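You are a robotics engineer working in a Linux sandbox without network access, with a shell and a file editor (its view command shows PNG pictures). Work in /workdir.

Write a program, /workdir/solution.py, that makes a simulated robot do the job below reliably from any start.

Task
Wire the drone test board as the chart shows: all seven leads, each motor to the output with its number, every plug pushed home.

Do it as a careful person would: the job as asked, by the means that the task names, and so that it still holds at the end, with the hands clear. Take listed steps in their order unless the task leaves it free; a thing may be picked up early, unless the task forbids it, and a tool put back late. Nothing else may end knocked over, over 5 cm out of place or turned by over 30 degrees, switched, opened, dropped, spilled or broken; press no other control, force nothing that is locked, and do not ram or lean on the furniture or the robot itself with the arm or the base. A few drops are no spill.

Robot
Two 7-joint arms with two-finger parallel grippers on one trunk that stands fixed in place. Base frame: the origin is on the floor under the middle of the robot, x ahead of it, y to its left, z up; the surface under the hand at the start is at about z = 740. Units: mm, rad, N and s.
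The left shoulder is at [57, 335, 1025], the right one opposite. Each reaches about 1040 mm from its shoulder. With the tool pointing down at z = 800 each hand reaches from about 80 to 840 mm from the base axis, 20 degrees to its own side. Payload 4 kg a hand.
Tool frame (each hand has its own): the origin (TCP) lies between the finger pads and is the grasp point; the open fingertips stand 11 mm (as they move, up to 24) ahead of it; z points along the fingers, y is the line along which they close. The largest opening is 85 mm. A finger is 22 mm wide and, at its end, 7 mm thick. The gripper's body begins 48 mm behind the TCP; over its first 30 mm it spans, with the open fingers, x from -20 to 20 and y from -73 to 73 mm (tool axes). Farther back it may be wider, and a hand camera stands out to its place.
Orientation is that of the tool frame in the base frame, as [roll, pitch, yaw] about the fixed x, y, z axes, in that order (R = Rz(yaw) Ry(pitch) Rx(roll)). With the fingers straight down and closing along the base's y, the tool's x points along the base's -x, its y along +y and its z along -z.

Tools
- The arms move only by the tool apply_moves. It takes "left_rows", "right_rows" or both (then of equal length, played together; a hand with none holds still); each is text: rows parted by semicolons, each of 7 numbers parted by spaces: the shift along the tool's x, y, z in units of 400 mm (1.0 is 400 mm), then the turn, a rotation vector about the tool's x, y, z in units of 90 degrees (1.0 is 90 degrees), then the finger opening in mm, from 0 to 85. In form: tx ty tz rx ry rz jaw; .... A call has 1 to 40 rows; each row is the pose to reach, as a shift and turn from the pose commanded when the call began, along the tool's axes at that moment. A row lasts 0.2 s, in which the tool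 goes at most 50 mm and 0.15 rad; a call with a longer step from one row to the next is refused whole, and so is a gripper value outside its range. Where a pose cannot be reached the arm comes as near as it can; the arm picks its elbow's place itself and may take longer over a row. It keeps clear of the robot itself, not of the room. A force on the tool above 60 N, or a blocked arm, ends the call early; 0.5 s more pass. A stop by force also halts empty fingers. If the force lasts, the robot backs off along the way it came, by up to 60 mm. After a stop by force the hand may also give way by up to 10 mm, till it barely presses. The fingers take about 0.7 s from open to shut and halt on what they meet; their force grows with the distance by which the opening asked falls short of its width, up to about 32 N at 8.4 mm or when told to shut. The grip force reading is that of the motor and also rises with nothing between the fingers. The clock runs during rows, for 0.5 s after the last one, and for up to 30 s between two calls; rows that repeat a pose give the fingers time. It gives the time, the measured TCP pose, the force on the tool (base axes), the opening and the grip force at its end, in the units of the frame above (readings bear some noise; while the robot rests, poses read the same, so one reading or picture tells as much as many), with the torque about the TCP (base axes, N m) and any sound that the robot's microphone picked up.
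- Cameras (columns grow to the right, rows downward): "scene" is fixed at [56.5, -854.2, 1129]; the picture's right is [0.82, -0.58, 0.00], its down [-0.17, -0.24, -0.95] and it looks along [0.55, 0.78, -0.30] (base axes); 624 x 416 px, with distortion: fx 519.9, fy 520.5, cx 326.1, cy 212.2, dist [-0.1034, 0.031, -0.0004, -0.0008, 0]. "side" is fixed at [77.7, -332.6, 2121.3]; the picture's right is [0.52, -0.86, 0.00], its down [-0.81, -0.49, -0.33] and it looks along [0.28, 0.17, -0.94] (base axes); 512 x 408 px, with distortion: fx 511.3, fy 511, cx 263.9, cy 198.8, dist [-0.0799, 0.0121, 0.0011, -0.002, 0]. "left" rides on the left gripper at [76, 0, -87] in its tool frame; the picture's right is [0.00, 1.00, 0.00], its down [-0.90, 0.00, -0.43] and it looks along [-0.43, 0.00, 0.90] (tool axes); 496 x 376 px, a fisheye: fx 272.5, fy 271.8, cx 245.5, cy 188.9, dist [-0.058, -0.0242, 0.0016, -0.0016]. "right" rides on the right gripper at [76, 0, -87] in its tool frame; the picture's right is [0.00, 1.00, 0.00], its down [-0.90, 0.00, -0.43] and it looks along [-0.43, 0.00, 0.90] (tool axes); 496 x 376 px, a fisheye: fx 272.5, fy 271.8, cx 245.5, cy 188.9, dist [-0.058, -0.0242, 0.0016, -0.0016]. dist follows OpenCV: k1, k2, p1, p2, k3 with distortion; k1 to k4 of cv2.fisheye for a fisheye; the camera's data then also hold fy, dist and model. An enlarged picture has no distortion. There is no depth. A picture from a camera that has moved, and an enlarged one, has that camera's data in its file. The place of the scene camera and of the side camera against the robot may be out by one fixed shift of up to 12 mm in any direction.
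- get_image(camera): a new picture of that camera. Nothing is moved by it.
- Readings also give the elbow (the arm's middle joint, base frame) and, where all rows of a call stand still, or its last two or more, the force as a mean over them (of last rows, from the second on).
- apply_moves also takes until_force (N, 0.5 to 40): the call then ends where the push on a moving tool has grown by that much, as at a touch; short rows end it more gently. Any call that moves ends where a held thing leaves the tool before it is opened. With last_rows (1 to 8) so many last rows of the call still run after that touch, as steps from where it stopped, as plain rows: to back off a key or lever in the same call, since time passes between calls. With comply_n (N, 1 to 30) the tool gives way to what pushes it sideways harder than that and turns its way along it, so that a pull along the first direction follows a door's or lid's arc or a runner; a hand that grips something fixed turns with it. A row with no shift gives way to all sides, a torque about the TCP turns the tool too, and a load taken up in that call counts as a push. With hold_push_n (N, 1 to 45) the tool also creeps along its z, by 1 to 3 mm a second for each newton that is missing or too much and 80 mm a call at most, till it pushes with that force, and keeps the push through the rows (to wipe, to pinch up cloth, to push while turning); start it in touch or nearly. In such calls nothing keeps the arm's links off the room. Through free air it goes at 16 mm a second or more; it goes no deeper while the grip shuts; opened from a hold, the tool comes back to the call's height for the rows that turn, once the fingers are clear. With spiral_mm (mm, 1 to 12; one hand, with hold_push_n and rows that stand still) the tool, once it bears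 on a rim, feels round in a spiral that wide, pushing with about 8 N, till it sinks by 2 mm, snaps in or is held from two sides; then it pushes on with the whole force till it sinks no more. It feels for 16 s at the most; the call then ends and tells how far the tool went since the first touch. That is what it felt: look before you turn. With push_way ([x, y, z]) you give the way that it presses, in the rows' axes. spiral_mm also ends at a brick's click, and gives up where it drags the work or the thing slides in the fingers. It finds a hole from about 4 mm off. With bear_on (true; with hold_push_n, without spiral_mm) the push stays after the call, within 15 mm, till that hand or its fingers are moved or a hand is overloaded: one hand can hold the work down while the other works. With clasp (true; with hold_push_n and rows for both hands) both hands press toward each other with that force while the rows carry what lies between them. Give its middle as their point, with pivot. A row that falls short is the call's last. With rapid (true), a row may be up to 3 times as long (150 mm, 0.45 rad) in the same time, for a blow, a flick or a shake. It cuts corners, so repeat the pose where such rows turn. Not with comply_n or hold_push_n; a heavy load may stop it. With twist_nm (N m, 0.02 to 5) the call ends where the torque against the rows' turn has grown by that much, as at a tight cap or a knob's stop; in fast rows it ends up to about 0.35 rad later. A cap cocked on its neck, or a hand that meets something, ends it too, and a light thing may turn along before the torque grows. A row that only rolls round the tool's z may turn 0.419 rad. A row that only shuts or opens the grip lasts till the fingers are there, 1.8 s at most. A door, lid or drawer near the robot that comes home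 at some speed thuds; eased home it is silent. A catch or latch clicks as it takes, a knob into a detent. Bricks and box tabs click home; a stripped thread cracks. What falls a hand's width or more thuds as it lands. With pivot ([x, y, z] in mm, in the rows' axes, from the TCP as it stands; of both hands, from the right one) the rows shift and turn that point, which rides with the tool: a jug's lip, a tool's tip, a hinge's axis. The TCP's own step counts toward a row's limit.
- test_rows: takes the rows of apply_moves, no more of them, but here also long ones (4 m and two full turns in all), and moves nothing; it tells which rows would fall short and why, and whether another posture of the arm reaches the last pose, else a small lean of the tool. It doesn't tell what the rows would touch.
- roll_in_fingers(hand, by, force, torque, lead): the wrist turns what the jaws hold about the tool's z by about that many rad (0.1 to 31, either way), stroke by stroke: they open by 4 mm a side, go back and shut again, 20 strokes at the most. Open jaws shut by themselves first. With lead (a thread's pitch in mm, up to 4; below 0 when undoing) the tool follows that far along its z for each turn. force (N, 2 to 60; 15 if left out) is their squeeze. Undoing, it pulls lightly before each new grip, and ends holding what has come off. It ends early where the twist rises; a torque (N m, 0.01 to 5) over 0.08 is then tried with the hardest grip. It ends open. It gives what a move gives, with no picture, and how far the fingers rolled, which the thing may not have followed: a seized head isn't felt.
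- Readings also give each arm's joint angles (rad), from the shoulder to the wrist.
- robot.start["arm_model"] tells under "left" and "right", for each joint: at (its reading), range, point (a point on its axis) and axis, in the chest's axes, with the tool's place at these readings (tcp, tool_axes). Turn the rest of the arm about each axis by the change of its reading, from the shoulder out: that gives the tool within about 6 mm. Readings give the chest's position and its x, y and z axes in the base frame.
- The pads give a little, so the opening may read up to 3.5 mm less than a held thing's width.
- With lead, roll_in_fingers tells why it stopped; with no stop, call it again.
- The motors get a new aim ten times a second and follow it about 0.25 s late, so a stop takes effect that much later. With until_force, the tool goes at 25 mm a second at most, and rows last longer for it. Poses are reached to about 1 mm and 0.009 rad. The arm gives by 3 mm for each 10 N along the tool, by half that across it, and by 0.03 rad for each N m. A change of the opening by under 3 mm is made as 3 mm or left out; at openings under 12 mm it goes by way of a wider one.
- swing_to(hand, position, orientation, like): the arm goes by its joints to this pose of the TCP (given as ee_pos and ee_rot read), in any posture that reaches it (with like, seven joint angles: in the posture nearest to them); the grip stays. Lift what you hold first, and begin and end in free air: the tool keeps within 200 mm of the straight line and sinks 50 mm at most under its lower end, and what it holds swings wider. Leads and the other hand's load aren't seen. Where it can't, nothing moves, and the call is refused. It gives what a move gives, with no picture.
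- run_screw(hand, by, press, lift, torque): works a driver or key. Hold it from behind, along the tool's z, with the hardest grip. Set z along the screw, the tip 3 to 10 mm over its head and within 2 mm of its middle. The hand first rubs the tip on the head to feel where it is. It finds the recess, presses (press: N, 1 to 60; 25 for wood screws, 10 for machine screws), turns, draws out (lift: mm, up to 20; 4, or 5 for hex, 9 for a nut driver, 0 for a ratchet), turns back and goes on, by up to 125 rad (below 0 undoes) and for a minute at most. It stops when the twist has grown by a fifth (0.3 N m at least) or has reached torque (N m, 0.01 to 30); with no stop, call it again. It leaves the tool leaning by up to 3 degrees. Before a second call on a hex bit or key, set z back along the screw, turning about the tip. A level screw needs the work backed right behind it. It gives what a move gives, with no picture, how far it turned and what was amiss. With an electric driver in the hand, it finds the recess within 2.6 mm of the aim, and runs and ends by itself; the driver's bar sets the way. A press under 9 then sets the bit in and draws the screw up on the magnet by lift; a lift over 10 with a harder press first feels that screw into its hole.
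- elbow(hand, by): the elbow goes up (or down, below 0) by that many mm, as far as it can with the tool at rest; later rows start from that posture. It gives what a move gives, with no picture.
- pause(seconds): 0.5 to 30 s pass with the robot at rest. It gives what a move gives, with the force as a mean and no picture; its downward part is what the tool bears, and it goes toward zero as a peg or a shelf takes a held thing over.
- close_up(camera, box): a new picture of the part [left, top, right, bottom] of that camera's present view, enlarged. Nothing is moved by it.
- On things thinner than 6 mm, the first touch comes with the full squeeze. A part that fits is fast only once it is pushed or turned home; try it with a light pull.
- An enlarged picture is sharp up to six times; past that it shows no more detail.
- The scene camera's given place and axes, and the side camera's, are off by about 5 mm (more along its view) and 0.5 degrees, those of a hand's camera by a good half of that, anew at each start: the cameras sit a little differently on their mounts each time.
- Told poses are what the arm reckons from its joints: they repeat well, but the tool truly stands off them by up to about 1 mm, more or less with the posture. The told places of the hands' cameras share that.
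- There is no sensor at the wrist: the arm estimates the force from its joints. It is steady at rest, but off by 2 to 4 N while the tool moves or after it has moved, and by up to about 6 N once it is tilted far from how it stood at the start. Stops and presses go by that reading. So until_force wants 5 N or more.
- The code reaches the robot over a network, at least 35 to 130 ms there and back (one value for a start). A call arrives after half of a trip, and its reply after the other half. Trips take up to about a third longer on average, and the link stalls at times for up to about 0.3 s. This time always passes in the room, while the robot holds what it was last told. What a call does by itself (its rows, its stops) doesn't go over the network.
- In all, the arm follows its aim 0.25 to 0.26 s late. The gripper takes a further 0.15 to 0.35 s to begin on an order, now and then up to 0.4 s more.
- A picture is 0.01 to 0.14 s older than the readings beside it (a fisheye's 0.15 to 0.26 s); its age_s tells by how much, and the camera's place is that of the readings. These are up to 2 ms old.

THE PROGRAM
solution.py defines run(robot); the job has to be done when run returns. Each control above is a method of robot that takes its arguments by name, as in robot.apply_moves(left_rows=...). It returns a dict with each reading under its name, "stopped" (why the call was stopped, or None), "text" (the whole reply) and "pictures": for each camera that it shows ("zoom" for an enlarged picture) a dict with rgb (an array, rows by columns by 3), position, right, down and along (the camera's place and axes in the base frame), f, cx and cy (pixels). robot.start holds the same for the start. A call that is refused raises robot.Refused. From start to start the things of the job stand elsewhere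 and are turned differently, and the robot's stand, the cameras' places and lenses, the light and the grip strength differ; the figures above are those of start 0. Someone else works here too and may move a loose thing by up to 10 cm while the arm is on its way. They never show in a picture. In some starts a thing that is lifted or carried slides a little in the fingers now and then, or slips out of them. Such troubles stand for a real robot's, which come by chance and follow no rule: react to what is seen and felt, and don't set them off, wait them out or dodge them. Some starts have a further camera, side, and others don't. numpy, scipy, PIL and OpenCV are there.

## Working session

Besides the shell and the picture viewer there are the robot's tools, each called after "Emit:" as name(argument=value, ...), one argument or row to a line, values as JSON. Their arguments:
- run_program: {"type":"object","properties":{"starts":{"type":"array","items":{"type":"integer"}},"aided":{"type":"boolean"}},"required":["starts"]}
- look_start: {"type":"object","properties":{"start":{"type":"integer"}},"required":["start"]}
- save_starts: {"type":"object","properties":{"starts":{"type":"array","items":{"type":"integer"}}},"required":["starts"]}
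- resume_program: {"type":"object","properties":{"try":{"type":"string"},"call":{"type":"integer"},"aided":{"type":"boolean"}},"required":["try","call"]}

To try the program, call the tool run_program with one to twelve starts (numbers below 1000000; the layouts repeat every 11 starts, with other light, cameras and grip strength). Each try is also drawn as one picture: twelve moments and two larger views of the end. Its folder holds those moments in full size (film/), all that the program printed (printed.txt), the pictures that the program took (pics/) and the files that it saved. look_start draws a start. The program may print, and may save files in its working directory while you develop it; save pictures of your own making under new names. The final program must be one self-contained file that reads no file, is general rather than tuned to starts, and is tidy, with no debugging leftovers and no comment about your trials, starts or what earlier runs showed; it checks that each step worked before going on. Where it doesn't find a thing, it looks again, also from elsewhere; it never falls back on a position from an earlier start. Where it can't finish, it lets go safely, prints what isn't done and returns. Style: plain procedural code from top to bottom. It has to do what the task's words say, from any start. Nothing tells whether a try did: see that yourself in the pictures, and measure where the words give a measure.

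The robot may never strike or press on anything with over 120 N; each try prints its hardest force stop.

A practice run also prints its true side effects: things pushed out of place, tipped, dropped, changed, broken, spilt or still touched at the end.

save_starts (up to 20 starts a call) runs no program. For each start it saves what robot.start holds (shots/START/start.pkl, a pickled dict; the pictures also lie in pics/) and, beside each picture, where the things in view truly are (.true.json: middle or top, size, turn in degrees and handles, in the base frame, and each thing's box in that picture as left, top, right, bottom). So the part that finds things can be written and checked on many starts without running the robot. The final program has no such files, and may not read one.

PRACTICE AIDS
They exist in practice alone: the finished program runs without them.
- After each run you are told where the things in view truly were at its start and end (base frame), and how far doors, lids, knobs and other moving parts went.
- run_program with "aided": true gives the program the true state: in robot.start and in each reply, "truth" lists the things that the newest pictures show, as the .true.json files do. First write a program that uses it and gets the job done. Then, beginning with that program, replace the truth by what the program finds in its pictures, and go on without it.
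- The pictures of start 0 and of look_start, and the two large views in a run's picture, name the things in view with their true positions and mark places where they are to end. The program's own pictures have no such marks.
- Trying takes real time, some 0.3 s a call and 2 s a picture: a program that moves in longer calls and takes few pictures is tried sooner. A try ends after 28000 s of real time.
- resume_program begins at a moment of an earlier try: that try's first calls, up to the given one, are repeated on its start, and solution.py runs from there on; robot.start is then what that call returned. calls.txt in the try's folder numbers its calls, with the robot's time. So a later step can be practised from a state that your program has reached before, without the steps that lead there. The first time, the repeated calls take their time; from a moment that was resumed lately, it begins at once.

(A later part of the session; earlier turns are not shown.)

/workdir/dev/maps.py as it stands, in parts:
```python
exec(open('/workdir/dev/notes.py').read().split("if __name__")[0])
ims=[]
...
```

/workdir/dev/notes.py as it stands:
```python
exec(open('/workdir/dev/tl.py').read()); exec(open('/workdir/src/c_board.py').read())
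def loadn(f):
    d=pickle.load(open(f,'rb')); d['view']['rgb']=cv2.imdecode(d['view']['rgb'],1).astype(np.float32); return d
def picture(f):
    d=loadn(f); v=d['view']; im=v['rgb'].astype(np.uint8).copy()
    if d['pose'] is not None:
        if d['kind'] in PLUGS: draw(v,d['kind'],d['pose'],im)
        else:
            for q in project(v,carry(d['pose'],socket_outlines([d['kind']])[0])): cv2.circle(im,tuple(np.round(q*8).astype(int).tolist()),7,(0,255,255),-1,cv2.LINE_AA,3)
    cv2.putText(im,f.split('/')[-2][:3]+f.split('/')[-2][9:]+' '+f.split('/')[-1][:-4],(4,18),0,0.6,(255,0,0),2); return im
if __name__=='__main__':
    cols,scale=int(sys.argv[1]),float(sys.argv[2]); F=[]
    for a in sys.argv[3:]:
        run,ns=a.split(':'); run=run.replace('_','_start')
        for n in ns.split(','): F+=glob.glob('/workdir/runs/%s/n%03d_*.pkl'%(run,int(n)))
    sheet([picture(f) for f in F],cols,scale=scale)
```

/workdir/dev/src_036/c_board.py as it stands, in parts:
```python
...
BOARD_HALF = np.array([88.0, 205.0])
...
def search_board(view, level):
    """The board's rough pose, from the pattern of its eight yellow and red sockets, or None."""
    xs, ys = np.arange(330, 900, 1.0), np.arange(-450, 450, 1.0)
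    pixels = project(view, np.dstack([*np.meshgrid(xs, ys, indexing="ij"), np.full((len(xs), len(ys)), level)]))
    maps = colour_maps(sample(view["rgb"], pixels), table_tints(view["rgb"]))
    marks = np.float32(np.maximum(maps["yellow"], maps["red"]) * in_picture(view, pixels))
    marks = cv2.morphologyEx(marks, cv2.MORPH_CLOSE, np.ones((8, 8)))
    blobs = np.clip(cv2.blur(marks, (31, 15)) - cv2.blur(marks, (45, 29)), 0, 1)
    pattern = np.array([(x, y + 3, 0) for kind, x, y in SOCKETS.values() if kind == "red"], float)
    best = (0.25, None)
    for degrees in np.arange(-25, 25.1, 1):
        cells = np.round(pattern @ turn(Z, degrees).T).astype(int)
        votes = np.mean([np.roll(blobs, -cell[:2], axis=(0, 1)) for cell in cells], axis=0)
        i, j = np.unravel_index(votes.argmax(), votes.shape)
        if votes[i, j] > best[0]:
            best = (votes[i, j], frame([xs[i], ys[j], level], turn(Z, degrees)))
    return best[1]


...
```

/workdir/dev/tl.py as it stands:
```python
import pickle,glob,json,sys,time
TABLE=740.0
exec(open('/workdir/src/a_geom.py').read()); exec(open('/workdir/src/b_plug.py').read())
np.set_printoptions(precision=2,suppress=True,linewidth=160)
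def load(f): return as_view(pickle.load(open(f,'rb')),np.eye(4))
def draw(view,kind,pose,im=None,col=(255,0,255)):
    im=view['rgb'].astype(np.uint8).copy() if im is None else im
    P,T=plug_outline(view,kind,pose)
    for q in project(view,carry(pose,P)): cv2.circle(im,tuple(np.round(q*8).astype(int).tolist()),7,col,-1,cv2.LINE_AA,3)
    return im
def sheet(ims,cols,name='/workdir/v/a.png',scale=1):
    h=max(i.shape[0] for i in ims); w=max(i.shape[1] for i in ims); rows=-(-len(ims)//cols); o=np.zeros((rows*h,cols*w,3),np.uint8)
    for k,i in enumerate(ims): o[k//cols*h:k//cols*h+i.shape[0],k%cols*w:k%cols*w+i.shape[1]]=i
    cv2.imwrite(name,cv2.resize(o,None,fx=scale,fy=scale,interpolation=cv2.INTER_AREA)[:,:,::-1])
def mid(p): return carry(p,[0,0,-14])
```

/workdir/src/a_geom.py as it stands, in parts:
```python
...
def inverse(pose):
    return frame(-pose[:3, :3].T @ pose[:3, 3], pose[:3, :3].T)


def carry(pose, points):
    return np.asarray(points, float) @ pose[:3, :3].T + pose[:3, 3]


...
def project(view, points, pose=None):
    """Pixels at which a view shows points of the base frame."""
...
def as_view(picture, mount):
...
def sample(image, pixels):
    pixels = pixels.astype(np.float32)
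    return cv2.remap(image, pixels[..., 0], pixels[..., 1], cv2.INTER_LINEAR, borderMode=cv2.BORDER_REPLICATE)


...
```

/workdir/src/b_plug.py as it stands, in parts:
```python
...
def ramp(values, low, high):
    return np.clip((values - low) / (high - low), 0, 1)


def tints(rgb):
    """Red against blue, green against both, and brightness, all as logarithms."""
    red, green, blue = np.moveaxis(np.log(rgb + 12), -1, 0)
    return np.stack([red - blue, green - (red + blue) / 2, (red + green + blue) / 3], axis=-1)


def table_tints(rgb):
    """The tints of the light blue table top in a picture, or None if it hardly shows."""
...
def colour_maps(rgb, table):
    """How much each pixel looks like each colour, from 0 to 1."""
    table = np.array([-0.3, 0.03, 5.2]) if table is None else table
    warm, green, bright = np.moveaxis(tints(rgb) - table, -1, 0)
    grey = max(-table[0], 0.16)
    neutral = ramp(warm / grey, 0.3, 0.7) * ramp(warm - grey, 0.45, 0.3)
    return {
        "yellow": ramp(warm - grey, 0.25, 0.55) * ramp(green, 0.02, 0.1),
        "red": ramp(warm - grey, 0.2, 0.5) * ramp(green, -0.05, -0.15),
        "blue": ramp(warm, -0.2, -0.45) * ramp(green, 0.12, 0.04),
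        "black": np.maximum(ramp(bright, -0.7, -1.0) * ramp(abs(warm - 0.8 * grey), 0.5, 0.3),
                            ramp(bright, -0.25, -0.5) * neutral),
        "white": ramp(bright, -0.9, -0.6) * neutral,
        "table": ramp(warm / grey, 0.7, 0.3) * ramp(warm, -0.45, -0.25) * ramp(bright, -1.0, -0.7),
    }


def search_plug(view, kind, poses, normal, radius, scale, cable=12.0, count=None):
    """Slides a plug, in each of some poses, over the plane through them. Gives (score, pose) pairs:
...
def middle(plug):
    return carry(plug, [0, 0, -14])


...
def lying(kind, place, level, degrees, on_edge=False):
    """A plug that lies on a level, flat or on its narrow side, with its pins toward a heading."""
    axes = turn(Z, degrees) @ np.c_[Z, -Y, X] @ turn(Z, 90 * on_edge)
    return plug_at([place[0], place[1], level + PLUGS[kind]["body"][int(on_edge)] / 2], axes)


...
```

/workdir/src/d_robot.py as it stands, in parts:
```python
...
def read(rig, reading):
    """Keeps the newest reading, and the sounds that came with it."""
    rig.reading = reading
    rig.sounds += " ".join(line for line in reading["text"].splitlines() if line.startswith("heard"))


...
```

View /workdir/v/a.png

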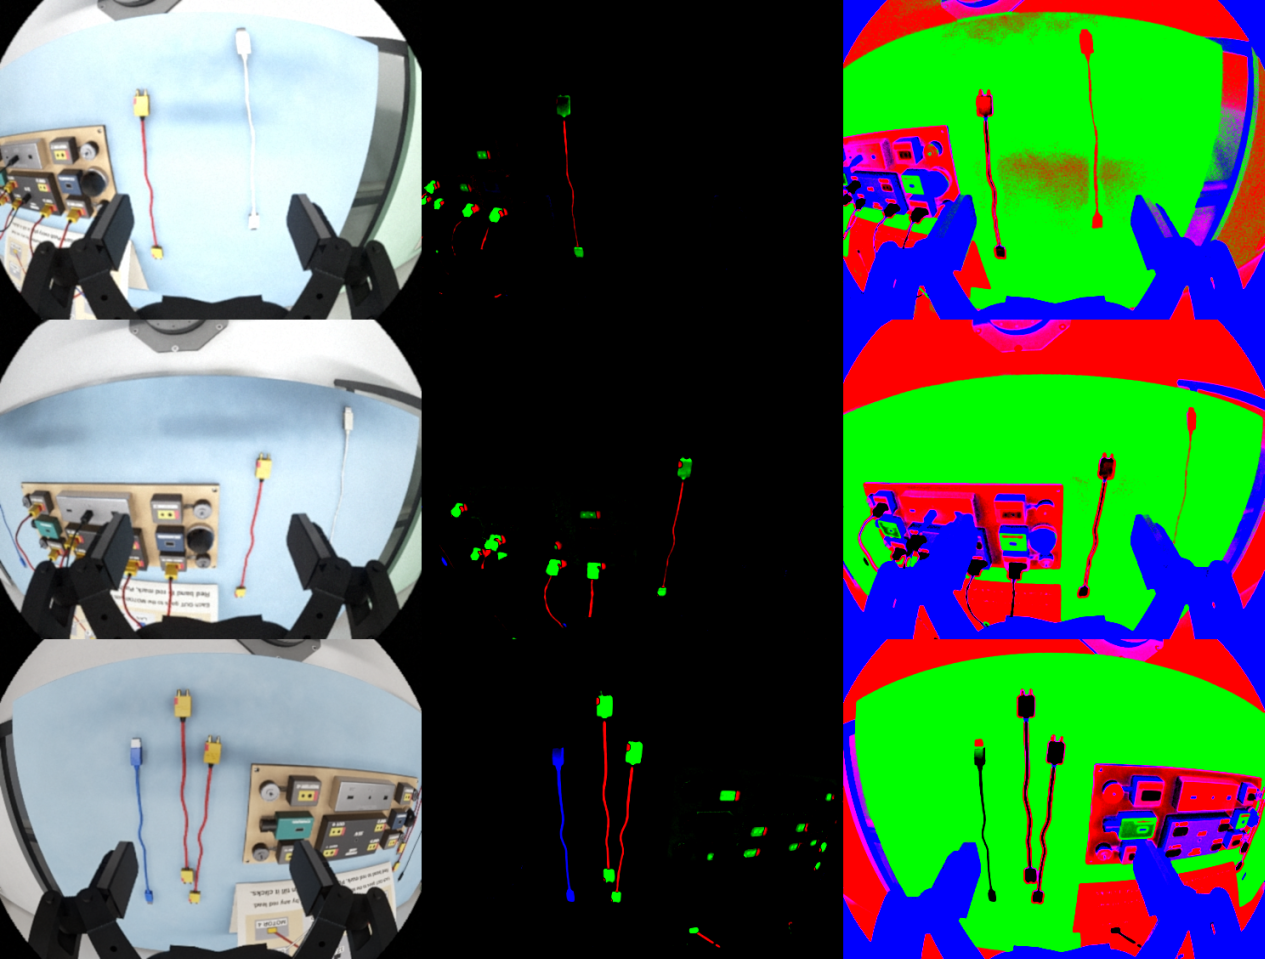

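```bash
cd /workdir; cat > dev/surv.py <<'E'
import sys,re,glob,numpy as np
rows=[]
for f in sys.argv[1:]:
    last=[];n=0
    for l in open(f):
        m=re.match(r'n(\d+) .* survey None found=(.*)',l)
        if m: last+=[(s,x,y,m.group(1)) for s,x,y in eval(m.group(2))]; n+=1; first=m.group(1) if n==1 else first
        m=re.match(r'n(\d+) .* lying (\w+) at \[([^]]*)\].*merits=\[([^]]*)\]',l)
        if m:
            p=np.array(m.group(3).split(),float); me=max(map(float,m.group(4).split())); s=max([a[0] for a in last if np.hypot(a[1]-p[0],a[2]-p[1])<25] or [0])
            cur=(m.group(2),s,me,n,f.split('/')[1].replace('start',''),first,m.group(1),p[:2].round())
        if ' hanging ' in l and n: rows.append(cur); last=[];n=0
for k in ('red','black','white','blue'):
    r=[a for a in rows if a[0]==k]; print(k,len(r),'median',np.median([a[1] for a in r]),np.median([a[2] for a in r]))
    for a in sorted(r,key=lambda a:a[1])[:5]+sorted(r,key=lambda a:a[2])[:3]+[a for a in r if a[3]>2][:6]: print('  ',*a[1:])
E
python3 dev/surv.py runs/029_*/log.txt runs/036_*11[1-9]/log.txt runs/036_*120/log.txt runs/03[78]_*/log.txt
```

```text
red 136 median 0.46 0.97
   0.21 0.89 10 038_128 081 092 [490. 174.]
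   0.23 0.98 2 029_9 077 079 [421. 203.]
   0.24 0.98 2 038_132 066 068 [486. 206.]
   0.25 1.0 2 029_8 058 061 [ 451. -254.]
   0.33 1.0 2 037_121 063 065 [494. 207.]
   0.36 0.84 2 029_6 078 080 [ 534. -340.]
   0.36 0.85 2 029_4 084 086 [405. 186.]
   0.38 0.85 2 036_113 082 084 [527. 254.]
   0.35 0.89 8 029_8 078 087 [593. 318.]
   0.52 1.0 4 036_119 085 090 [421. 203.]
   0.45 0.98 4 036_120 001 006 [418. 164.]
   0.44 0.98 4 037_121 082 087 [ 417. -278.]
   0.48 0.95 4 037_125 058 063 [425. 231.]
   0.4 0.91 4 037_125 085 089 [405. 186.]
black 34 median 0.435 1.185
   0.23 1.18 2 038_130 040 042 [554. 294.]
   0.31 1.13 2 036_111 039 041 [536. 317.]
   0.31 1.12 2 038_128 039 041 [528. 287.]
   0.32 1.01 2 036_117 040 042 [528. 288.]
   0.37 1.22 2 029_9 039 041 [555. 294.]
   0.32 1.01 2 036_117 040 042 [528. 288.]
   0.43 1.09 2 038_129 039 041 [512. 383.]
   0.42 1.09 2 038_133 047 049 [537. 316.]
white 36 median 0.625 1.25
   0.53 1.19 2 036_115 096 098 [495. 342.]
   0.54 1.19 34 038_130 081 117 [408. 356.]
   0.54 1.25 2 038_132 109 111 [444. 339.]
   0.55 1.24 2 029_5 110 112 [495. 341.]
   0.55 1.21 2 037_126 096 098 [495. 341.]
   0.62 1.1 2 038_128 109 111 [432. 268.]
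   0.61 1.13 2 029_10 102 104 [411. 378.]
   0.58 1.18 2 038_131 098 100 [410. 378.]
   0.54 1.19 34 038_130 081 117 [408. 356.]
blue 35 median 0.64 1.16
   0.3 1.12 2 029_8 130 133 [ 493. -403.]
   0.39 1.13 2 038_129 121 123 [ 495. -403.]
   0.45 1.16 2 038_130 134 136 [ 505. -414.]
   0.45 1.07 2 038_134 123 125 [ 470. -276.]
   0.48 1.17 2 036_118 115 117 [ 494. -404.]
   0.45 1.07 2 038_134 123 125 [ 470. -276.]
   0.55 1.08 2 036_115 115 117 [ 549. -435.]
   0.5 1.09 2 029_9 115 117 [ 506. -414.]
```

```bash
cd /workdir; cat > dev/crops.py <<'E'
exec(open('/workdir/dev/notes.py').read().split("if __name__")[0])
CASES=[('038_128',81,490,174,'red'),('029_9',77,421,203,'red'),('038_132',66,486,206,'red'),('029_8',59,451,-254,'red'),('038_130',81,491,218,'red'),('038_130',87,491,218,'red'),('038_130',40,554,294,'black'),('036_111',39,536,317,'black'),('029_8',131,493,-403,'blue'),('038_129',122,495,-403,'blue')]
if __name__=='__main__':
  ims=[[],[],[]]
  for run,n,x,y,k in CASES:
    d=loadn(glob.glob('/workdir/runs/%s/n%03d_*.pkl'%(run.replace('_','_start'),n))[0]); v=d['view']; tt=table_tints(v['rgb'])
    xs,ys=np.meshgrid(np.arange(x-40,x+70,0.4),np.arange(y-25,y+25,0.4),indexing='ij')
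    im=sample(v['rgb'],project(v,np.dstack([xs,ys,0*xs+746]))); m=colour_maps(im,tt); print(run,k,im[100,62],tints(im[100,62])-tt,tt)
    ims[0].append(im.astype(np.uint8)); ims[1].append((255*np.dstack([m['red'],m['yellow'],m['blue']])).astype(np.uint8)); ims[2].append((255*np.dstack([m['white'],m['table'],m['black']])).astype(np.uint8))
  sheet(sum(ims,[]),len(CASES))
E
python3 dev/crops.py
```

```text
038_128 red [254.11 251.99 160.16] [ 0.6   0.16 -0.09] [-0.16  0.05  5.52]
029_9 red [254.98 245.98 163.  ] [ 0.67  0.15 -0.02] [-0.25  0.03  5.45]
038_132 red [220.38 208.75 132.44] [ 0.73  0.17 -0.1 ] [-0.26  0.02  5.37]
029_8 red [254.82 237.92 152.48] [ 0.6   0.17 -0.06] [-0.12  0.01  5.46]
038_130 red [254.67 254.43 180.78] [ 0.44  0.11 -0.06] [-0.12  0.05  5.54]
038_130 red [230.36 226.11 149.19] [ 0.57  0.17 -0.14] [-0.16  0.02  5.49]
038_130 black [88.87 88.98 89.44] [ 0.16 -0.03 -0.88] [-0.17  0.02  5.5 ]
036_111 black [57.3 59.5 60.5] [ 0.25 -0.03 -1.04] [-0.3   0.04  5.3 ]
029_8 blue [142.04 166.43 239.38] [-0.37 -0.11 -0.22] [-0.12  0.01  5.47]
038_129 blue [108.28 139.47 219.16] [-0.41 -0.13 -0.27] [-0.24  0.04  5.36]
```

View /workdir/v/a.png

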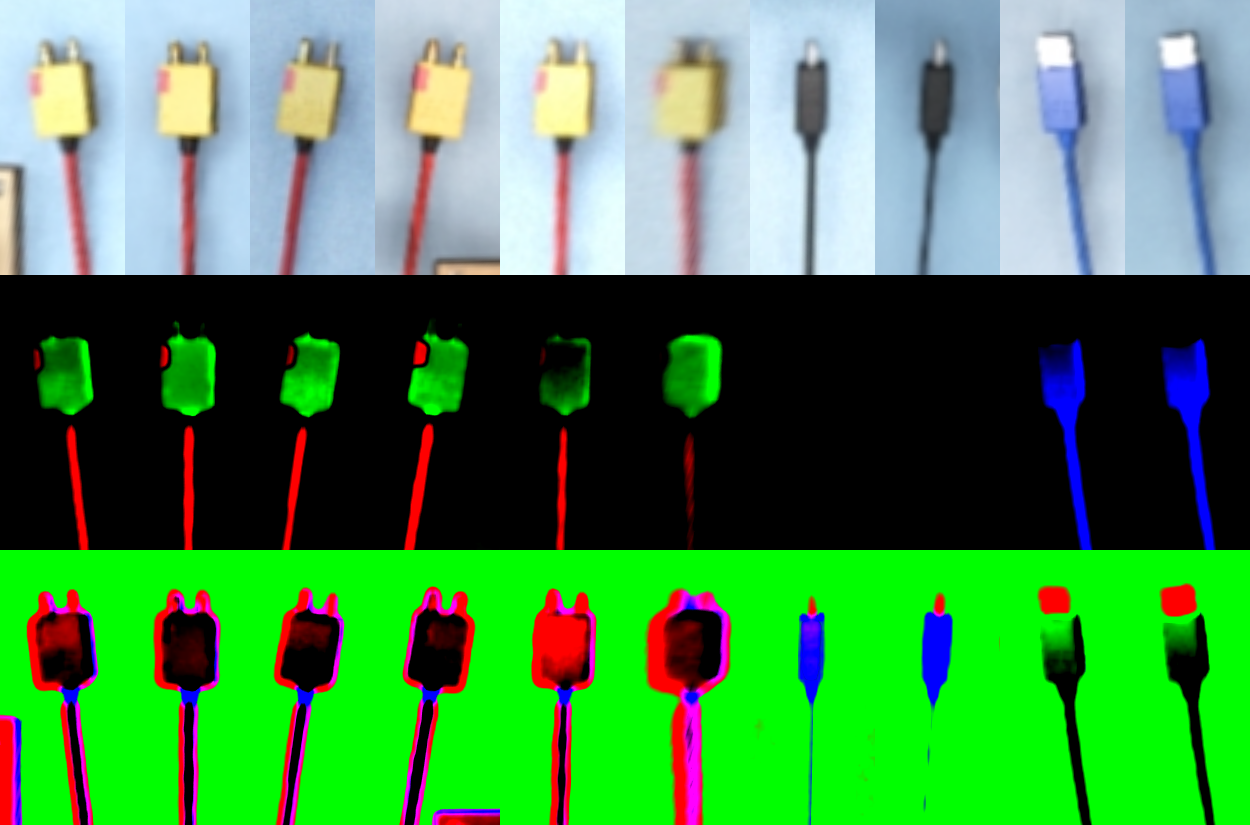

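```bash
cd /workdir; cp -r src dev/src_038; python3 - <<'E'
s=open('src/b_plug.py').read()
s=s.replace('''    """How much each pixel looks like each colour, from 0 to 1."""''','''    """How much each pixel looks like each colour, from 0 to 1; where a face glares, a paler colour will do."""''')
s=s.replace('''        "yellow": ramp(warm - grey, 0.25, 0.55) * ramp(green, 0.02, 0.1),''','''        "yellow": ramp(warm - grey + 0.25 * glare, 0.25, 0.55) * ramp(green + 0.02 * glare, 0.02, 0.1),''')
s=s.replace('''        "blue": ramp(warm, -0.2, -0.45) * ramp(green, 0.12, 0.04),''','''        "blue": ramp(warm + 1.5 * np.clip(green, -0.15, 0), -0.2, -0.45) * ramp(green, 0.12, 0.04),''')
s=s.replace('''    grey = max(-table[0], 0.16)
''','''    grey, glare = max(-table[0], 0.16), ramp(bright, -0.3, -0.1)
''')
open('src/b_plug.py','w').write(s)
E
cat > dev/regs.py <<'E'
exec(open('/workdir/dev/crops.py').read().split("if __name__")[0])
new=colour_maps; G={}; exec(open('/workdir/dev/src_038/a_geom.py').read()+open('/workdir/dev/src_038/b_plug.py').read(),G); old=G['colour_maps']
for run,n,x,y,k in CASES+[('038_130',83,491,218,'red'),('038_130',85,491,218,'red'),('038_130',82,0,0,'red'),('038_130',84,0,0,'red'),('038_130',88,0,0,'red'),('038_130',135,505,-414,'blue'),('038_130',134,505,-414,'blue')]:
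    d=loadn(glob.glob('/workdir/runs/%s/n%03d_*.pkl'%(run.replace('_','_start'),n))[0]); v=d['view']; o=[]
    for colour_maps in (old,new):
        poses=[lying(k,v['pose'][:3,3]+80*X,d['table'],a) for a in range(0,360,12)]
        F=[(s,middle(p)) for s,p in search_plug(v,k,poses,Z,300,0.8,cable=22,count=10)]
        o.append('%.2f | '%max([s for s,p in F if np.hypot(p[0]-x,p[1]-y)<15] or [0])+' '.join('%.2f(%d,%d)'%(s,p[0],p[1]) for s,p in F if s>0.08 and np.hypot(p[0]-x,p[1]-y)>15 and not np.all(abs(carry(inverse(d['board']),p)[:2])<BOARD_HALF)))
    print(run,n,k); print('   ',o[0]); print('   ',o[1])
E
python3 dev/regs.py; python3 dev/crops.py >/dev/null
```

```text
Traceback (most recent call last):
  File "/workdir/dev/regs.py", line 1, in <module>
    exec(open('/workdir/dev/crops.py').read().split("if __name__")[0])
    ~~~~^^^^^^^^^^^^^^^^^^^^^^^^^^^^^^^^^^^^^^^^^^^^^^^^^^^^^^^^^^^^^^
  File "<string>", line 1
    exec(open('/workdir/dev/notes.py').read().split("
                                                    ^
SyntaxError: unterminated string literal (detected at line 1)
```

View /workdir/v/a.png

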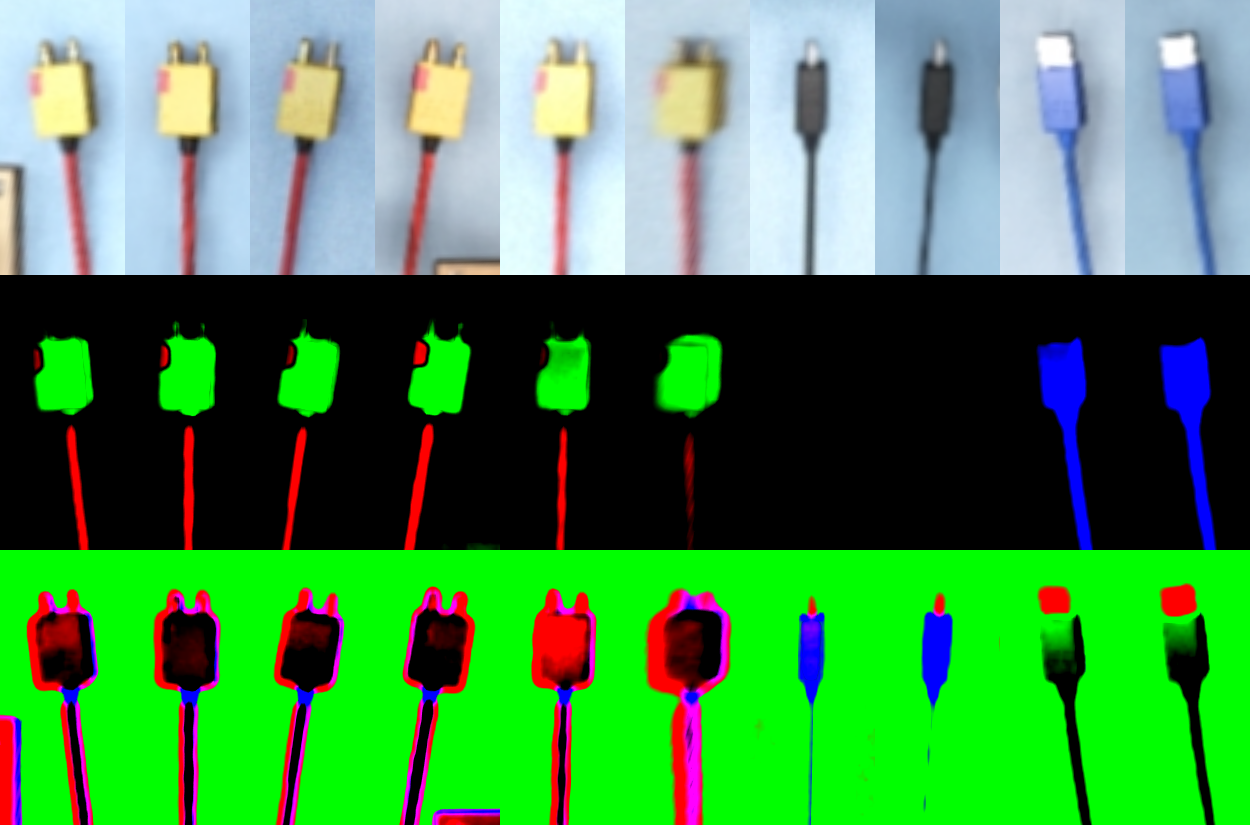

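```bash
cd /workdir; sed -i "1s/.*/exec(open('\/workdir\/dev\/crops.py').read().split(\"\\\\nif __name__\")[0])/" dev/regs.py; python3 dev/regs.py; ls runs/038_start130/pics | head -30; cat runs/038_start130/pics/$(ls runs/038_start130/pics | grep json | sed -n 8p)
```

```text
038_128 81 red
    0.13 | 0.24(774,161) 0.19(703,32)
    0.39 | 0.37(775,161) 0.19(704,31)
029_9 77 red
    0.23 | 0.23(707,184) 0.19(705,33)
    0.52 | 0.24(709,184) 0.19(705,33)
038_132 66 red
    0.24 | 0.19(705,32)
    0.43 | 0.19(706,32)
029_8 59 red
    0.25 | 0.35(735,-290) 0.14(701,-63)
    0.52 | 0.43(735,-290) 0.14(702,-61)
038_130 81 red
    0.02 | 0.18(703,33) 0.12(774,209)
    0.35 | 0.32(777,208) 0.19(703,33)
038_130 87 red
    0.12 | 
    0.27 | 
038_130 40 black
    0.23 | 0.23(652,460) 0.18(655,170) 0.17(351,598) 0.17(697,461) 0.15(674,507) 0.13(487,606)
    0.23 | 0.23(652,460) 0.18(655,170) 0.17(351,598) 0.17(697,461) 0.15(674,507) 0.13(487,606)
036_111 39 black
    0.31 | 0.22(654,454) 0.22(808,296) 0.21(652,461) 0.19(653,168) 0.16(695,454) 0.16(675,498) 0.15(694,168) 0.15(668,169) 0.15(349,245)
    0.31 | 0.22(654,454) 0.22(808,296) 0.21(652,461) 0.19(653,168) 0.16(695,454) 0.16(675,498) 0.15(694,168) 0.15(668,169) 0.15(349,245)
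029_8 131 blue
    0.30 | 0.60(778,-372)
    0.55 | 0.58(777,-372) 0.09(539,-399)
038_129 122 blue
    0.39 | 0.62(779,-372)
    0.58 | 0.59(779,-372) 0.09(540,-399)
038_130 83 red
    0.12 | 0.20(717,65) 0.16(718,-21)
    0.37 | 0.23(718,65) 0.17(718,-21)
038_130 85 red
    0.00 | 
    0.10 | 
038_130 82 red
    0.00 | 0.14(705,-60)
    0.00 | 0.14(708,-57)
038_130 84 red
    0.00 | 0.18(720,-184) 0.16(721,-97) 0.08(696,17)
    0.00 | 0.18(721,-184) 0.17(721,-97) 0.08(696,17)
038_130 88 red
    0.00 | 
    0.00 | 
038_130 135 blue
    0.45 | 0.58(789,-434)
    0.70 | 0.58(789,-434) 0.09(550,-418)
038_130 134 blue
    0.00 | 
    0.00 | 
000_left.json
000_left.png
000_right.json
000_right.png
000_scene.json
000_scene.png
000_side.json
000_side.png
001_left.json
001_left.png
002_right.json
002_right.png
008_right.json
008_right.png
011_right.json
011_right.png
013_right.json
013_right.png
016_right.json
016_right.png
020_left.json
020_left.png
022_left.json
022_left.png
025_left.json
025_left.png
028_left.json
028_left.png
030_right.json
030_right.png
{"position": [586.6, -104.9, 996.6], "right": [-0.9391, 0.3438, 0.0047], "down": [0.3119, 0.8462, 0.4322], "along": [0.1446, 0.4074, -0.9017], "f": 272.5, "cx": 245.5, "cy": 188.9, "fy": 271.8, "dist": [-0.058, -0.0242, 0.0016, -0.0016], "model": "fisheye", "age_s": 0.219}
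```

```bash
cd /workdir; cat > dev/regb.py <<'E'
exec(open('/workdir/dev/notes.py').read().split("\nif __name__")[0])
new=colour_maps; G={}; exec(open('/workdir/dev/src_038/a_geom.py').read()+open('/workdir/dev/src_038/b_plug.py').read(),G); old=G['colour_maps']
src=open('/workdir/src/c_board.py').read().replace("return best[1]","return best").replace("best = (0.25, None)","best = (0, None)"); exec(src)
for run in sorted(glob.glob('/workdir/runs/03[78]_*')):
    F=[f for f in sorted(glob.glob(run+'/pics/*.json')) if 3<=int(f.split('/')[-1][:3])<=28][:7]; o=[[],[]]
    for f in F:
        p=json.load(open(f)); p['rgb']=cv2.imread(f[:-4]+'png')[:,:,::-1]; v=as_view(p,np.eye(4))
        for i,colour_maps in enumerate((old,new)):
            s,b=search_board(v,776); o[i].append('%.2f%s'%(s,'' if np.linalg.norm(b[:2,3]-[605,-50])<8 else '!'))
    print(run[-3:],*o[0],'|',*o[1])
E
python3 dev/regb.py
```

```text
121 0.32! 0.49 0.42! 0.37! 0.42 0.50 0.39 | 0.50! 0.50 0.50! 0.54! 0.43 0.52 0.44
122 0.56 0.52 0.57 0.55 0.50 0.56 0.57 | 0.57 0.52 0.58 0.55 0.50 0.56 0.57
123 0.54 0.49 0.55 0.56 0.50 0.55 0.53 | 0.55 0.49 0.55 0.57 0.51 0.55 0.53
124 0.55 0.50 0.56 0.56 0.43 0.50 0.51 | 0.55 0.50 0.57 0.55 0.43 0.50 0.51
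125 0.53 0.49 0.51 0.53 0.49 0.54 0.47 | 0.55 0.49 0.56 0.54 0.50 0.55 0.50
126 0.52 0.44 0.50 0.52 0.50 0.53 0.52 | 0.52 0.44 0.49 0.52 0.50 0.53 0.52
127 0.56 0.51 0.55 0.52 0.50 0.57 0.56 | 0.56 0.51 0.56 0.52 0.50 0.57 0.56
128 0.43 0.46 0.50 0.35 0.51 0.52 0.39 | 0.53 0.48 0.54 0.44 0.52 0.54 0.51
129 0.55 0.49 0.56 0.55 0.51 0.52 0.50 | 0.55 0.49 0.56 0.54 0.51 0.52 0.50
130 0.43! 0.47 0.46 0.45 0.43 0.46 0.35 | 0.54! 0.49 0.51 0.52 0.46 0.54 0.56
131 0.57 0.51 0.54 0.55 0.51 0.56 0.57 | 0.58 0.51 0.55 0.55 0.51 0.56 0.57
132 0.41 0.48 0.50 0.52 0.46 0.53 0.46 | 0.54 0.49 0.54 0.56 0.47 0.55 0.53
133 0.54 0.50 0.57 0.54 0.49 0.53 0.52 | 0.54 0.50 0.57 0.54 0.49 0.53 0.52
134 0.55 0.50 0.54 0.52 0.53 0.55 0.54 | 0.55 0.50 0.54 0.51 0.53 0.55 0.54
135 0.55 0.51 0.53 0.55 0.48 0.53 0.55 | 0.56 0.51 0.55 0.55 0.48 0.53 0.55
136 0.51 0.44 0.48 0.46 0.51 0.52 0.55 | 0.51 0.43 0.48 0.46 0.51 0.52 0.55
```

```bash
cd /workdir; dev/L.sh 038_132 0 0 >/dev/null 2>&1; grep -n "TROUBLE\|seated" runs/038_start132/log.txt | cut -c1-170 | tail -12; cat dev/L.sh
```

```text
447:t=666.6 c=369 seated MOTOR 4 
531:t=793.4 c=445 seated OUT 2 
552:t=809.3 c=457 seated MOTOR 2 
624:t=920.0 c=521 seated USB 
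628:t=923.8 c=524 TROUBLE the plug has slid in the fingers grip={'left': None, 'right': 'poor'} stuck=0
715:t=1078.2 c=603 seated USB 
740:t=1108.5 c=616 seated CAMERA 
827:t=1205.0 c=700 TROUBLE stopped in row 26 (left hand): the arm was blocked; the commanded pose is now the measured one grip={'left': 'good', 'right': 'flat'} stuck=0
839:t=1220.2 c=705 TROUBLE stopped in row 24 (left hand): the arm was blocked; the commanded pose is now the measured one grip={'left': 'poor', 'right': 'flat'} stuck=1
851:t=1235.1 c=710 TROUBLE stopped in row 24 (left hand): the arm was blocked; the commanded pose is now the measured one grip={'left': 'poor', 'right': 'flat'} stuck=2
1021:t=1423.0 c=799 seated LAN 
1053:t=1440.0 c=811 seated SCANNER 
#!/bin/sh
# L.sh run_start from to
grep -v -E "hardest press|stops so far" /workdir/runs/$(echo $1 | sed 's/_/_start/')/log.txt | awk -v a=$2 -v b=$3 '{ if (match($0, /(^  c|c=)[0-9]+/)) { s=substr($0,RSTART,RLENGTH); gsub(/[^0-9]/,"",s); c=s+0 } if (c>=a && c<=b) print }' | sed -E 's/ F=\[[^]]*\]//g; s/ +/ /g; s/\[ /[/g; s/ apply / /; s/\{.hand.: //' | cut -c1-${4:-200}
```

```bash
cd /workdir; dev/L.sh 038_132 617 722 190
```

```text
 c617 t=1111.5 l [468. 9.9 979.6] q=[1.8 -1.7 -1.5 -1.9] sw=58 w=30.8
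n145 t=1111.5 c=618 inspect red at [550.6 78.4 790.8] axis [-0.06 -0.01 -1. ] yaw -0 name=MOTOR 2 share=0.75
n146 t=1111.5 c=619 inspect red at [614.1 6.5 790.2] axis [-0.03 0.01 -1. ] yaw 0 name=OUT 2 share=0.78
n147 t=1111.5 c=620 inspect red at [660.1 6.6 789.5] axis [0.04 0.01 -1. ] yaw 0 name=OUT 3 share=0.68
n148 t=1111.5 c=621 inspect black at [637.5 -49.8 789.5] axis [0. 0. -1.] yaw 0 name=hub 12 V share=0.66
n149 t=1111.5 c=622 inspect red at [658.8 78.3 790.2] axis [-0.07 -0.01 -1. ] yaw -0 name=MOTOR 3 share=0.73
n150 t=1111.5 c=623 inspect black at [553.3 -49.5 790. ] axis [-0. -0. -1.] yaw -1 name=computer 12 V share=0.76
 c624 t=1116.3 l [605.7 89.1 1011.9] q=[1. -1.9 -1.8 0.6] sw=96 w=30.8
n151 t=1116.3 c=625 inspect red at [552. 78.9 790. ] axis [0.01 0.08 -1. ] yaw -0 name=MOTOR 2 share=0.72
n152 t=1116.3 c=626 inspect red at [614.9 6.1 790.2] axis [0. 0.04 -1. ] yaw -0 name=OUT 2 share=0.8
n153 t=1116.3 c=627 inspect red at [658.9 5.7 789.8] axis [0. 0.02 -1. ] yaw -0 name=OUT 3 share=0.79
n154 t=1116.3 c=628 inspect black at [636.8 -49.7 789.9] axis [0. 0.01 -1. ] yaw 0 name=hub 12 V share=0.65
n155 t=1116.3 c=629 inspect red at [659.6 77.9 790. ] axis [-0.03 0.02 -1. ] yaw -0 name=MOTOR 3 share=0.8
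n156 t=1116.3 c=630 inspect black at [553.2 -49.4 790.1] axis [0. 0.02 -1. ] yaw -0 name=computer 12 V share=0.66
 c631 t=1121.0 l [587. 9.8 1025.1] q=[0.7 -2. -1.9 -1. ] sw=78 w=30.8
n157 t=1121.0 c=632 inspect red at [551.9 78.7 790. ] axis [-0.03 -0.01 -1. ] yaw 0 name=MOTOR 2 share=0.59
n158 t=1121.0 c=633 inspect red at [615.3 6.8 789.9] axis [-0.01 0.01 -1. ] yaw 0 name=OUT 2 share=0.86
n159 t=1121.0 c=634 inspect red at [659.3 6.8 790. ] axis [-0. 0.01 -1. ] yaw 0 name=OUT 3 share=0.87
n160 t=1121.0 c=635 inspect black at [637.4 -49.6 789.6] axis [0. 0. -1.] yaw 0 name=hub 12 V share=0.79
n161 t=1121.0 c=636 inspect red at [659.7 78.6 790. ] axis [-0.05 -0.01 -1. ] yaw -0 name=MOTOR 3 share=0.78
n162 t=1121.0 c=637 inspect black at [553.4 -49.3 789.8] axis [-0. 0.01 -1. ] yaw -0 name=computer 12 V share=0.82
 c638 t=1122.8 l [587. 9.8 1025. ] q=[0.7 -2. -1.9 -1. ] sw=78 w=34.7
 c639 t=1124.2 l [581.4 13.2 1084.4] q=[0.5 -1.9 -2. -0.9] sw=78 w=34.7
 c640 t=1126.8 l [505. 309.8 964.9] q=[1.6 -2.1 -1.6 -0.9] sw=71 w=34.7
 c641 t=1129.4 r [466.2 -108.5 980.6] q=[2. -2.2 -0.8 -1.5] sw=15 w=23.8
n163 t=1129.4 c=642 inspect red at [551. -176.8 790. ] axis [-0.03 0.01 -1. ] yaw 0 name=MOTOR 4 share=0.7
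n164 t=1129.4 c=643 inspect white across at [607.3 -176.6 790.2] axis [-0.01 -0.01 -1. ] yaw -270 name=CAMERA share=0.82
n165 t=1129.4 c=644 inspect red at [659.7 -105. 789.8] axis [0.01 -0. -1. ] yaw -0 name=OUT 1 share=0.61
n166 t=1129.4 c=645 inspect red at [659.2 -176.6 789.4] axis [0. 0.01 -1. ] yaw 0 name=MOTOR 1 share=0.45
n167 t=1129.4 c=646 inspect black at [637.8 -49.1 789.6] axis [0.01 0.01 -1. ] yaw -0 name=hub 12 V share=0.74
n168 t=1129.4 c=647 inspect white at [553.2 -95.1 790.1] axis [-0.01 -0. -1. ] yaw -1 name=USB share=0.8
n169 t=1129.4 c=648 inspect red at [614.8 -105.1 790.2] axis [-0.03 0. -1. ] yaw 1 name=OUT 4 share=0.58
n170 t=1129.4 c=649 inspect black at [553.6 -49.1 790.1] axis [0. 0. -1.] yaw -0 name=computer 12 V share=0.81
 c650 t=1134.6 r [604.2 -186.8 1011.9] q=[1.1 -2.3 -1.6 0.8] sw=70 w=23.8
n171 t=1134.6 c=651 inspect red at [552.5 -177.7 789.6] axis [0.02 -0.01 -1. ] yaw -0 name=MOTOR 4 share=0.78
n172 t=1134.6 c=652 inspect white across at [608.7 -177.8 790.4] axis [-0. -0.01 -1. ] yaw 90 name=CAMERA share=0.8
n173 t=1134.6 c=653 inspect red at [660.6 -105.9 790.2] axis [-0.01 -0.02 -1. ] yaw 1 name=OUT 1 share=0.65
n174 t=1134.6 c=654 inspect red at [659.6 -179.1 790.5] axis [-0.06 -0.09 -0.99] yaw -0 name=MOTOR 1 share=0.8
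n175 t=1134.6 c=655 inspect black at [638.6 -49.6 789.8] axis [0. 0.02 -1. ] yaw 0 name=hub 12 V share=0.46
n176 t=1134.6 c=656 inspect white at [554.7 -95.9 789.7] axis [0.01 -0. -1. ] yaw -1 name=USB share=0.74
n177 t=1134.6 c=657 inspect red at [615.9 -106.2 790.2] axis [-0.06 -0.03 -1. ] yaw 0 name=OUT 4 share=0.52
n178 t=1134.6 c=658 inspect black at [554.7 -49.5 789.9] axis [0. 0.03 -1. ] yaw -1 name=computer 12 V share=0.65
 c659 t=1139.5 r [584.7 -108.6 1025.4] q=[1. -2.4 -1.6 -0.8] sw=46 w=23.8
n179 t=1139.5 c=660 inspect red at [551.9 -177. 789.9] axis [0. 0.01 -1. ] yaw 0 name=MOTOR 4 share=0.68
n180 t=1139.5 c=661 inspect white across at [607.8 -176.8 790.3] axis [-0.03 0. -1. ] yaw 90 name=CAMERA share=0.87
n181 t=1139.5 c=662 inspect red at [660. -105.3 789.9] axis [-0.01 0. -1. ] yaw 0 name=OUT 1 share=0.69
n182 t=1139.5 c=663 inspect red at [660. -177.1 789.8] axis [0. 0.01 -1. ] yaw -0 name=MOTOR 1 share=0.78
n183 t=1139.5 c=664 inspect black at [638.1 -49.3 789.8] axis [-0. 0. -1.] yaw -0 name=hub 12 V share=0.83
n184 t=1139.5 c=665 inspect white at [554. -95.4 790.4] axis [-0. -0. -1.] yaw -1 name=USB share=0.93
n185 t=1139.5 c=666 inspect red at [615.9 -105.3 790.3] axis [-0.01 0. -1. ] yaw -0 name=OUT 4 share=0.79
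n186 t=1139.5 c=667 inspect black at [554.1 -49.3 789.9] axis [-0. -0.01 -1. ] yaw -0 name=computer 12 V share=0.86
 c668 t=1141.5 r [584.7 -108.6 1025.6] q=[1. -2.4 -1.6 -0.8] sw=46 w=34.7
 c669 t=1142.9 r [584.7 -108.9 1085.6] q=[0.8 -2.5 -1.8 -0.7] sw=47 w=34.7
 c670 t=1145.2 r [504.6 -309.4 965.7] q=[1.6 -2.5 -1.3 -0.6] sw=40 w=34.7
 c671 t=1147.1 elbow 'right', 'by': -124.38621284411306} r [504.4 -309.3 965. ] q=[1.6 -2.1 -1.7 -1. ] sw=79 w=34.7
 c672 t=1149.0 l [505.8 309.7 964.4] q=[1.6 -2.1 -1.6 -0.9] sw=71 w=85.0 | r [504.5 -309.3 966. ] q=[1.6 -2.1 -1.7 -1. ] sw=79 w=84.6
n187 t=1149.0 c=673 survey None found=[]
n188 t=1149.0 c=674 survey None found=[(0.71, 768.0, -410.0), (0.32, 484.0, -424.0)]
 c675 t=1152.5 l [505.6 310.4 965.2] q=[1.6 -2.1 -1.6 -0.9] sw=71 w=85.0 | r [725.1 -405.7 965.5] q=[0.4 -1.8 -1.9 -0.2] sw=82 w=34.7
 c676 t=1154.5 r [759. -409.2 846.1] q=[0.5 -1.8 -1.7 -0.2] sw=82 w=34.7
n189 t=1154.5 c=677 lying blue at [769.3 -408.7 745.4] axis [1. 0.05 -0.05] yaw -177 merits=[1.21 1.22 1.22 0.67 0.62 0.7 ] edge=False band=0.01
t=1154.5 c=677 room crowded=0.0 shift=(0, 0)
 c678 t=1160.0 r [767.2 -407.5 809.5] q=[0.4 -1.7 -1.7 2.7] sw=86 w=26.9
 c679 t=1161.6 r [768.2 -408.4 781.8] q=[0.5 -1.7 -1.6 3. ] sw=86 w=26.9
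 c680 t=1163.4 {'until_force': 8} r [769.1 -407.5 765.2] q=[0.4 -1.7 -1.6 3. ] sw=86 w=26.9
 c681 t=1164.8 r [769.1 -407.5 765.4] q=[0.4 -1.7 -1.6 3. ] sw=86 w=15.2
 c682 t=1169.0 r [657.5 -415.8 1096. ] q=[0.5 -1.9 -2. 2.1] sw=79 w=14.8
 c683 t=1172.0 r [449.2 -390.3 1090.2] q=[1.5 -2.5 -1.7 1. ] sw=55 w=15.2
 c684 t=1176.3 l [465. 108.9 964.3] q=[1.7 -2. -1.5 0.5] sw=108 w=85.0 | r [540. -3.3 1085.8] q=[0.7 -2.1 -1.9 1.8] sw=69 w=14.8
 c685 t=1182.9 pause {'seconds': 6.0} 
n190 t=1182.9 c=688 hanging blue across at [453.5 13.3 816.9] axis [0. 0. -1.] yaw -104 swing=0.0 score=0.76
 c689 t=1186.3 elbow 'left', 'by': 81.50516072792422} l [465.1 109.1 964.3] q=[1.7 -2.2 -1.3 0.6] sw=90 w=85.0
 c690 t=1188.5 l [425.2 108.3 964.7] q=[2. -2.1 -0.9 -0. ] sw=74 w=85.0
n191 t=1188.5 c=691 wide None 
n192 t=1188.5 c=692 second blue across at [454.5 24.6 826.9] axis [0. -0.01 -1. ] yaw -109 share=0.91
t=1188.5 c=692 pose away=-19.31 ahead=0.76 aside=-0.34
 c693 t=1191.5 elbow 'left', 'by': -61.23639699507096} l [425.1 108.1 964.6] q=[2. -2. -1.1 -0.2] sw=87 w=85.0
 c694 t=1193.0 l [446. 84.1 927.1] q=[1.9 -2. -1.2 0.2] sw=94 w=60.5
 c695 t=1195.0 l [466.8 59.2 889.2] q=[1.7 -2. -1.3 0.6] sw=99 w=60.5
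n193 t=1195.0 c=696 closer blue across at [454.6 24.5 826.7] axis [0. -0.01 -1. ] yaw -109 share=0.93
 c697 t=1197.0 l [457.3 31. 842.7] q=[1.7 -1.9 -1.2 0.6] sw=97 w=60.5
 c698 t=1198.5 l [457.3 31. 842.8] q=[1.7 -1.9 -1.2 0.6] sw=97 w=12.1
n194 t=1198.5 c=699 held blue across at [455.5 23.9 826.5] axis [0.01 -0.02 -1. ] yaw -109 share=0.82 moved=[-0.1 0.9 0.2 -0.4 -0.4 0. ] grip=[-0.3 0.9 0.2 -0.4 -0.6 0. ]
 c700 t=1205.0 l [454.3 -52.9 1145.6] q=[2.1 1.2 -0.9 0.3] sw=88 w=3.1 | r [454.3 -92.2 969.1] q=[1.9 -2.4 -0.7 0.6] sw=77 w=14.8
 >> stopped in row 26 (left hand): the arm was blocked; the commanded pose is now the measured one
t=1205.0 c=700 TROUBLE stopped in row 26 (left hand): the arm was blocked; the commanded pose is now the measured one grip={'left': 'good', 'right': 'flat'} stuck=0
 c701 t=1206.6 pause {'seconds': 1} 
 c702 t=1208.0 l [470.9 -32.1 1155.4] q=[2.1 1.2 -0.9 0.3] sw=92 w=3.1 | r [458.9 -91.1 981.4] q=[1.9 -2.4 -0.8 0.6] sw=72 w=14.8
 c703 t=1213.2 l [460.4 92.5 945.8] q=[1.8 -2.2 -1.1 0.3] sw=80 w=3.1 | r [455.5 -98.4 928.1] q=[1.9 -2.4 -0.9 0.5] sw=64 w=14.8
 c704 t=1214.5 elbow 'left', 'by': -74.44502624894692} l [460.4 92.7 945.9] q=[1.8 -2. -1.3 0.2] sw=98 w=3.1
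 c705 t=1220.2 l [449.1 -58.1 1141.9] q=[2.2 1.2 -0.8 0.3] sw=89 w=2.7 | r [453.3 -92.7 965.9] q=[1.9 -2.4 -0.7 0.6] sw=76 w=14.8
 >> stopped in row 24 (left hand): the arm was blocked; the commanded pose is now the measured one
t=1220.2 c=705 TROUBLE stopped in row 24 (left hand): the arm was blocked; the commanded pose is now the measured one grip={'left': 'poor', 'right': 'flat'} stuck=1
 c706 t=1221.7 pause {'seconds': 1} 
 c707 t=1223.1 l [470.7 -31.9 1154.3] q=[2.1 1.2 -0.9 0.3] sw=93 w=2.7 | r [458.1 -91.2 980.9] q=[1.9 -2.4 -0.9 0.6] sw=71 w=14.8
 c708 t=1228.3 l [462.1 92.8 946.7] q=[1.8 -2.2 -1.1 0.4] sw=81 w=2.7 | r [456.2 -97.2 928.8] q=[1.9 -2.4 -0.9 0.5] sw=64 w=14.8
 c709 t=1229.6 elbow 'left', 'by': -72.79252282804399} l [461.9 92.7 946.7] q=[1.8 -2. -1.2 0.2] sw=95 w=2.7
 c710 t=1235.1 l [448.5 -63.1 1137. ] q=[2.1 1.2 -0.9 0.2] sw=84 w=2.7 | r [452.4 -94.2 962.8] q=[1.9 -2.4 -0.8 0.6] sw=76 w=14.8
 >> stopped in row 24 (left hand): the arm was blocked; the commanded pose is now the measured one
t=1235.1 c=710 TROUBLE stopped in row 24 (left hand): the arm was blocked; the commanded pose is now the measured one grip={'left': 'poor', 'right': 'flat'} stuck=2
 c711 t=1236.7 pause {'seconds': 1} 
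 c712 t=1238.1 l [470.9 -31.9 1153.3] q=[2.1 1.2 -1. 0.3] sw=89 w=3.1 | r [458.7 -92. 981.2] q=[1.9 -2.4 -0.9 0.6] sw=71 w=14.8
 c713 t=1243.3 l [461.8 91.4 947.3] q=[1.8 -2.2 -1. 0.4] sw=77 w=3.1 | r [455.6 -97.2 927.6] q=[1.9 -2.4 -0.9 0.5] sw=64 w=14.8
 c714 t=1245.1 elbow 'right', 'by': -149.25480001877898} r [455.8 -97.2 927.8] q=[1.9 -2. -1.3 0.2] sw=97 w=14.8
 c715 t=1251.6 l [450.1 91.7 948. ] q=[1.9 -2.2 -0.9 0.4] sw=86 w=3.1 | r [442.4 -66. 1084.2] q=[1.2 -2.3 -1.8 0.3] sw=64 w=14.8
 c716 t=1253.6 l [450. 91.5 947.6] q=[1.9 -2.2 -0.9 0.4] sw=86 w=60.1
 c717 t=1255.0 l [449.9 148.3 991.4] q=[1.9 -2.3 -1. 0.5] sw=90 w=60.1
 c718 t=1256.6 pause {'seconds': 1} 
 c719 t=1258.0 l [449.1 190.8 1034. ] q=[1.8 -2.4 -1.2 0.6] sw=94 w=60.1
 c720 t=1261.6 l [506.6 310.5 966.5] q=[1.6 -2.5 -1.3 -0.6] sw=43 w=60.1
 c721 t=1267.2 r [548.1 -436. 1079.4] q=[1.1 -2.2 -1.9 2.5] sw=72 w=15.2
 c722 t=1275.7 pause {'seconds': 8} 
```

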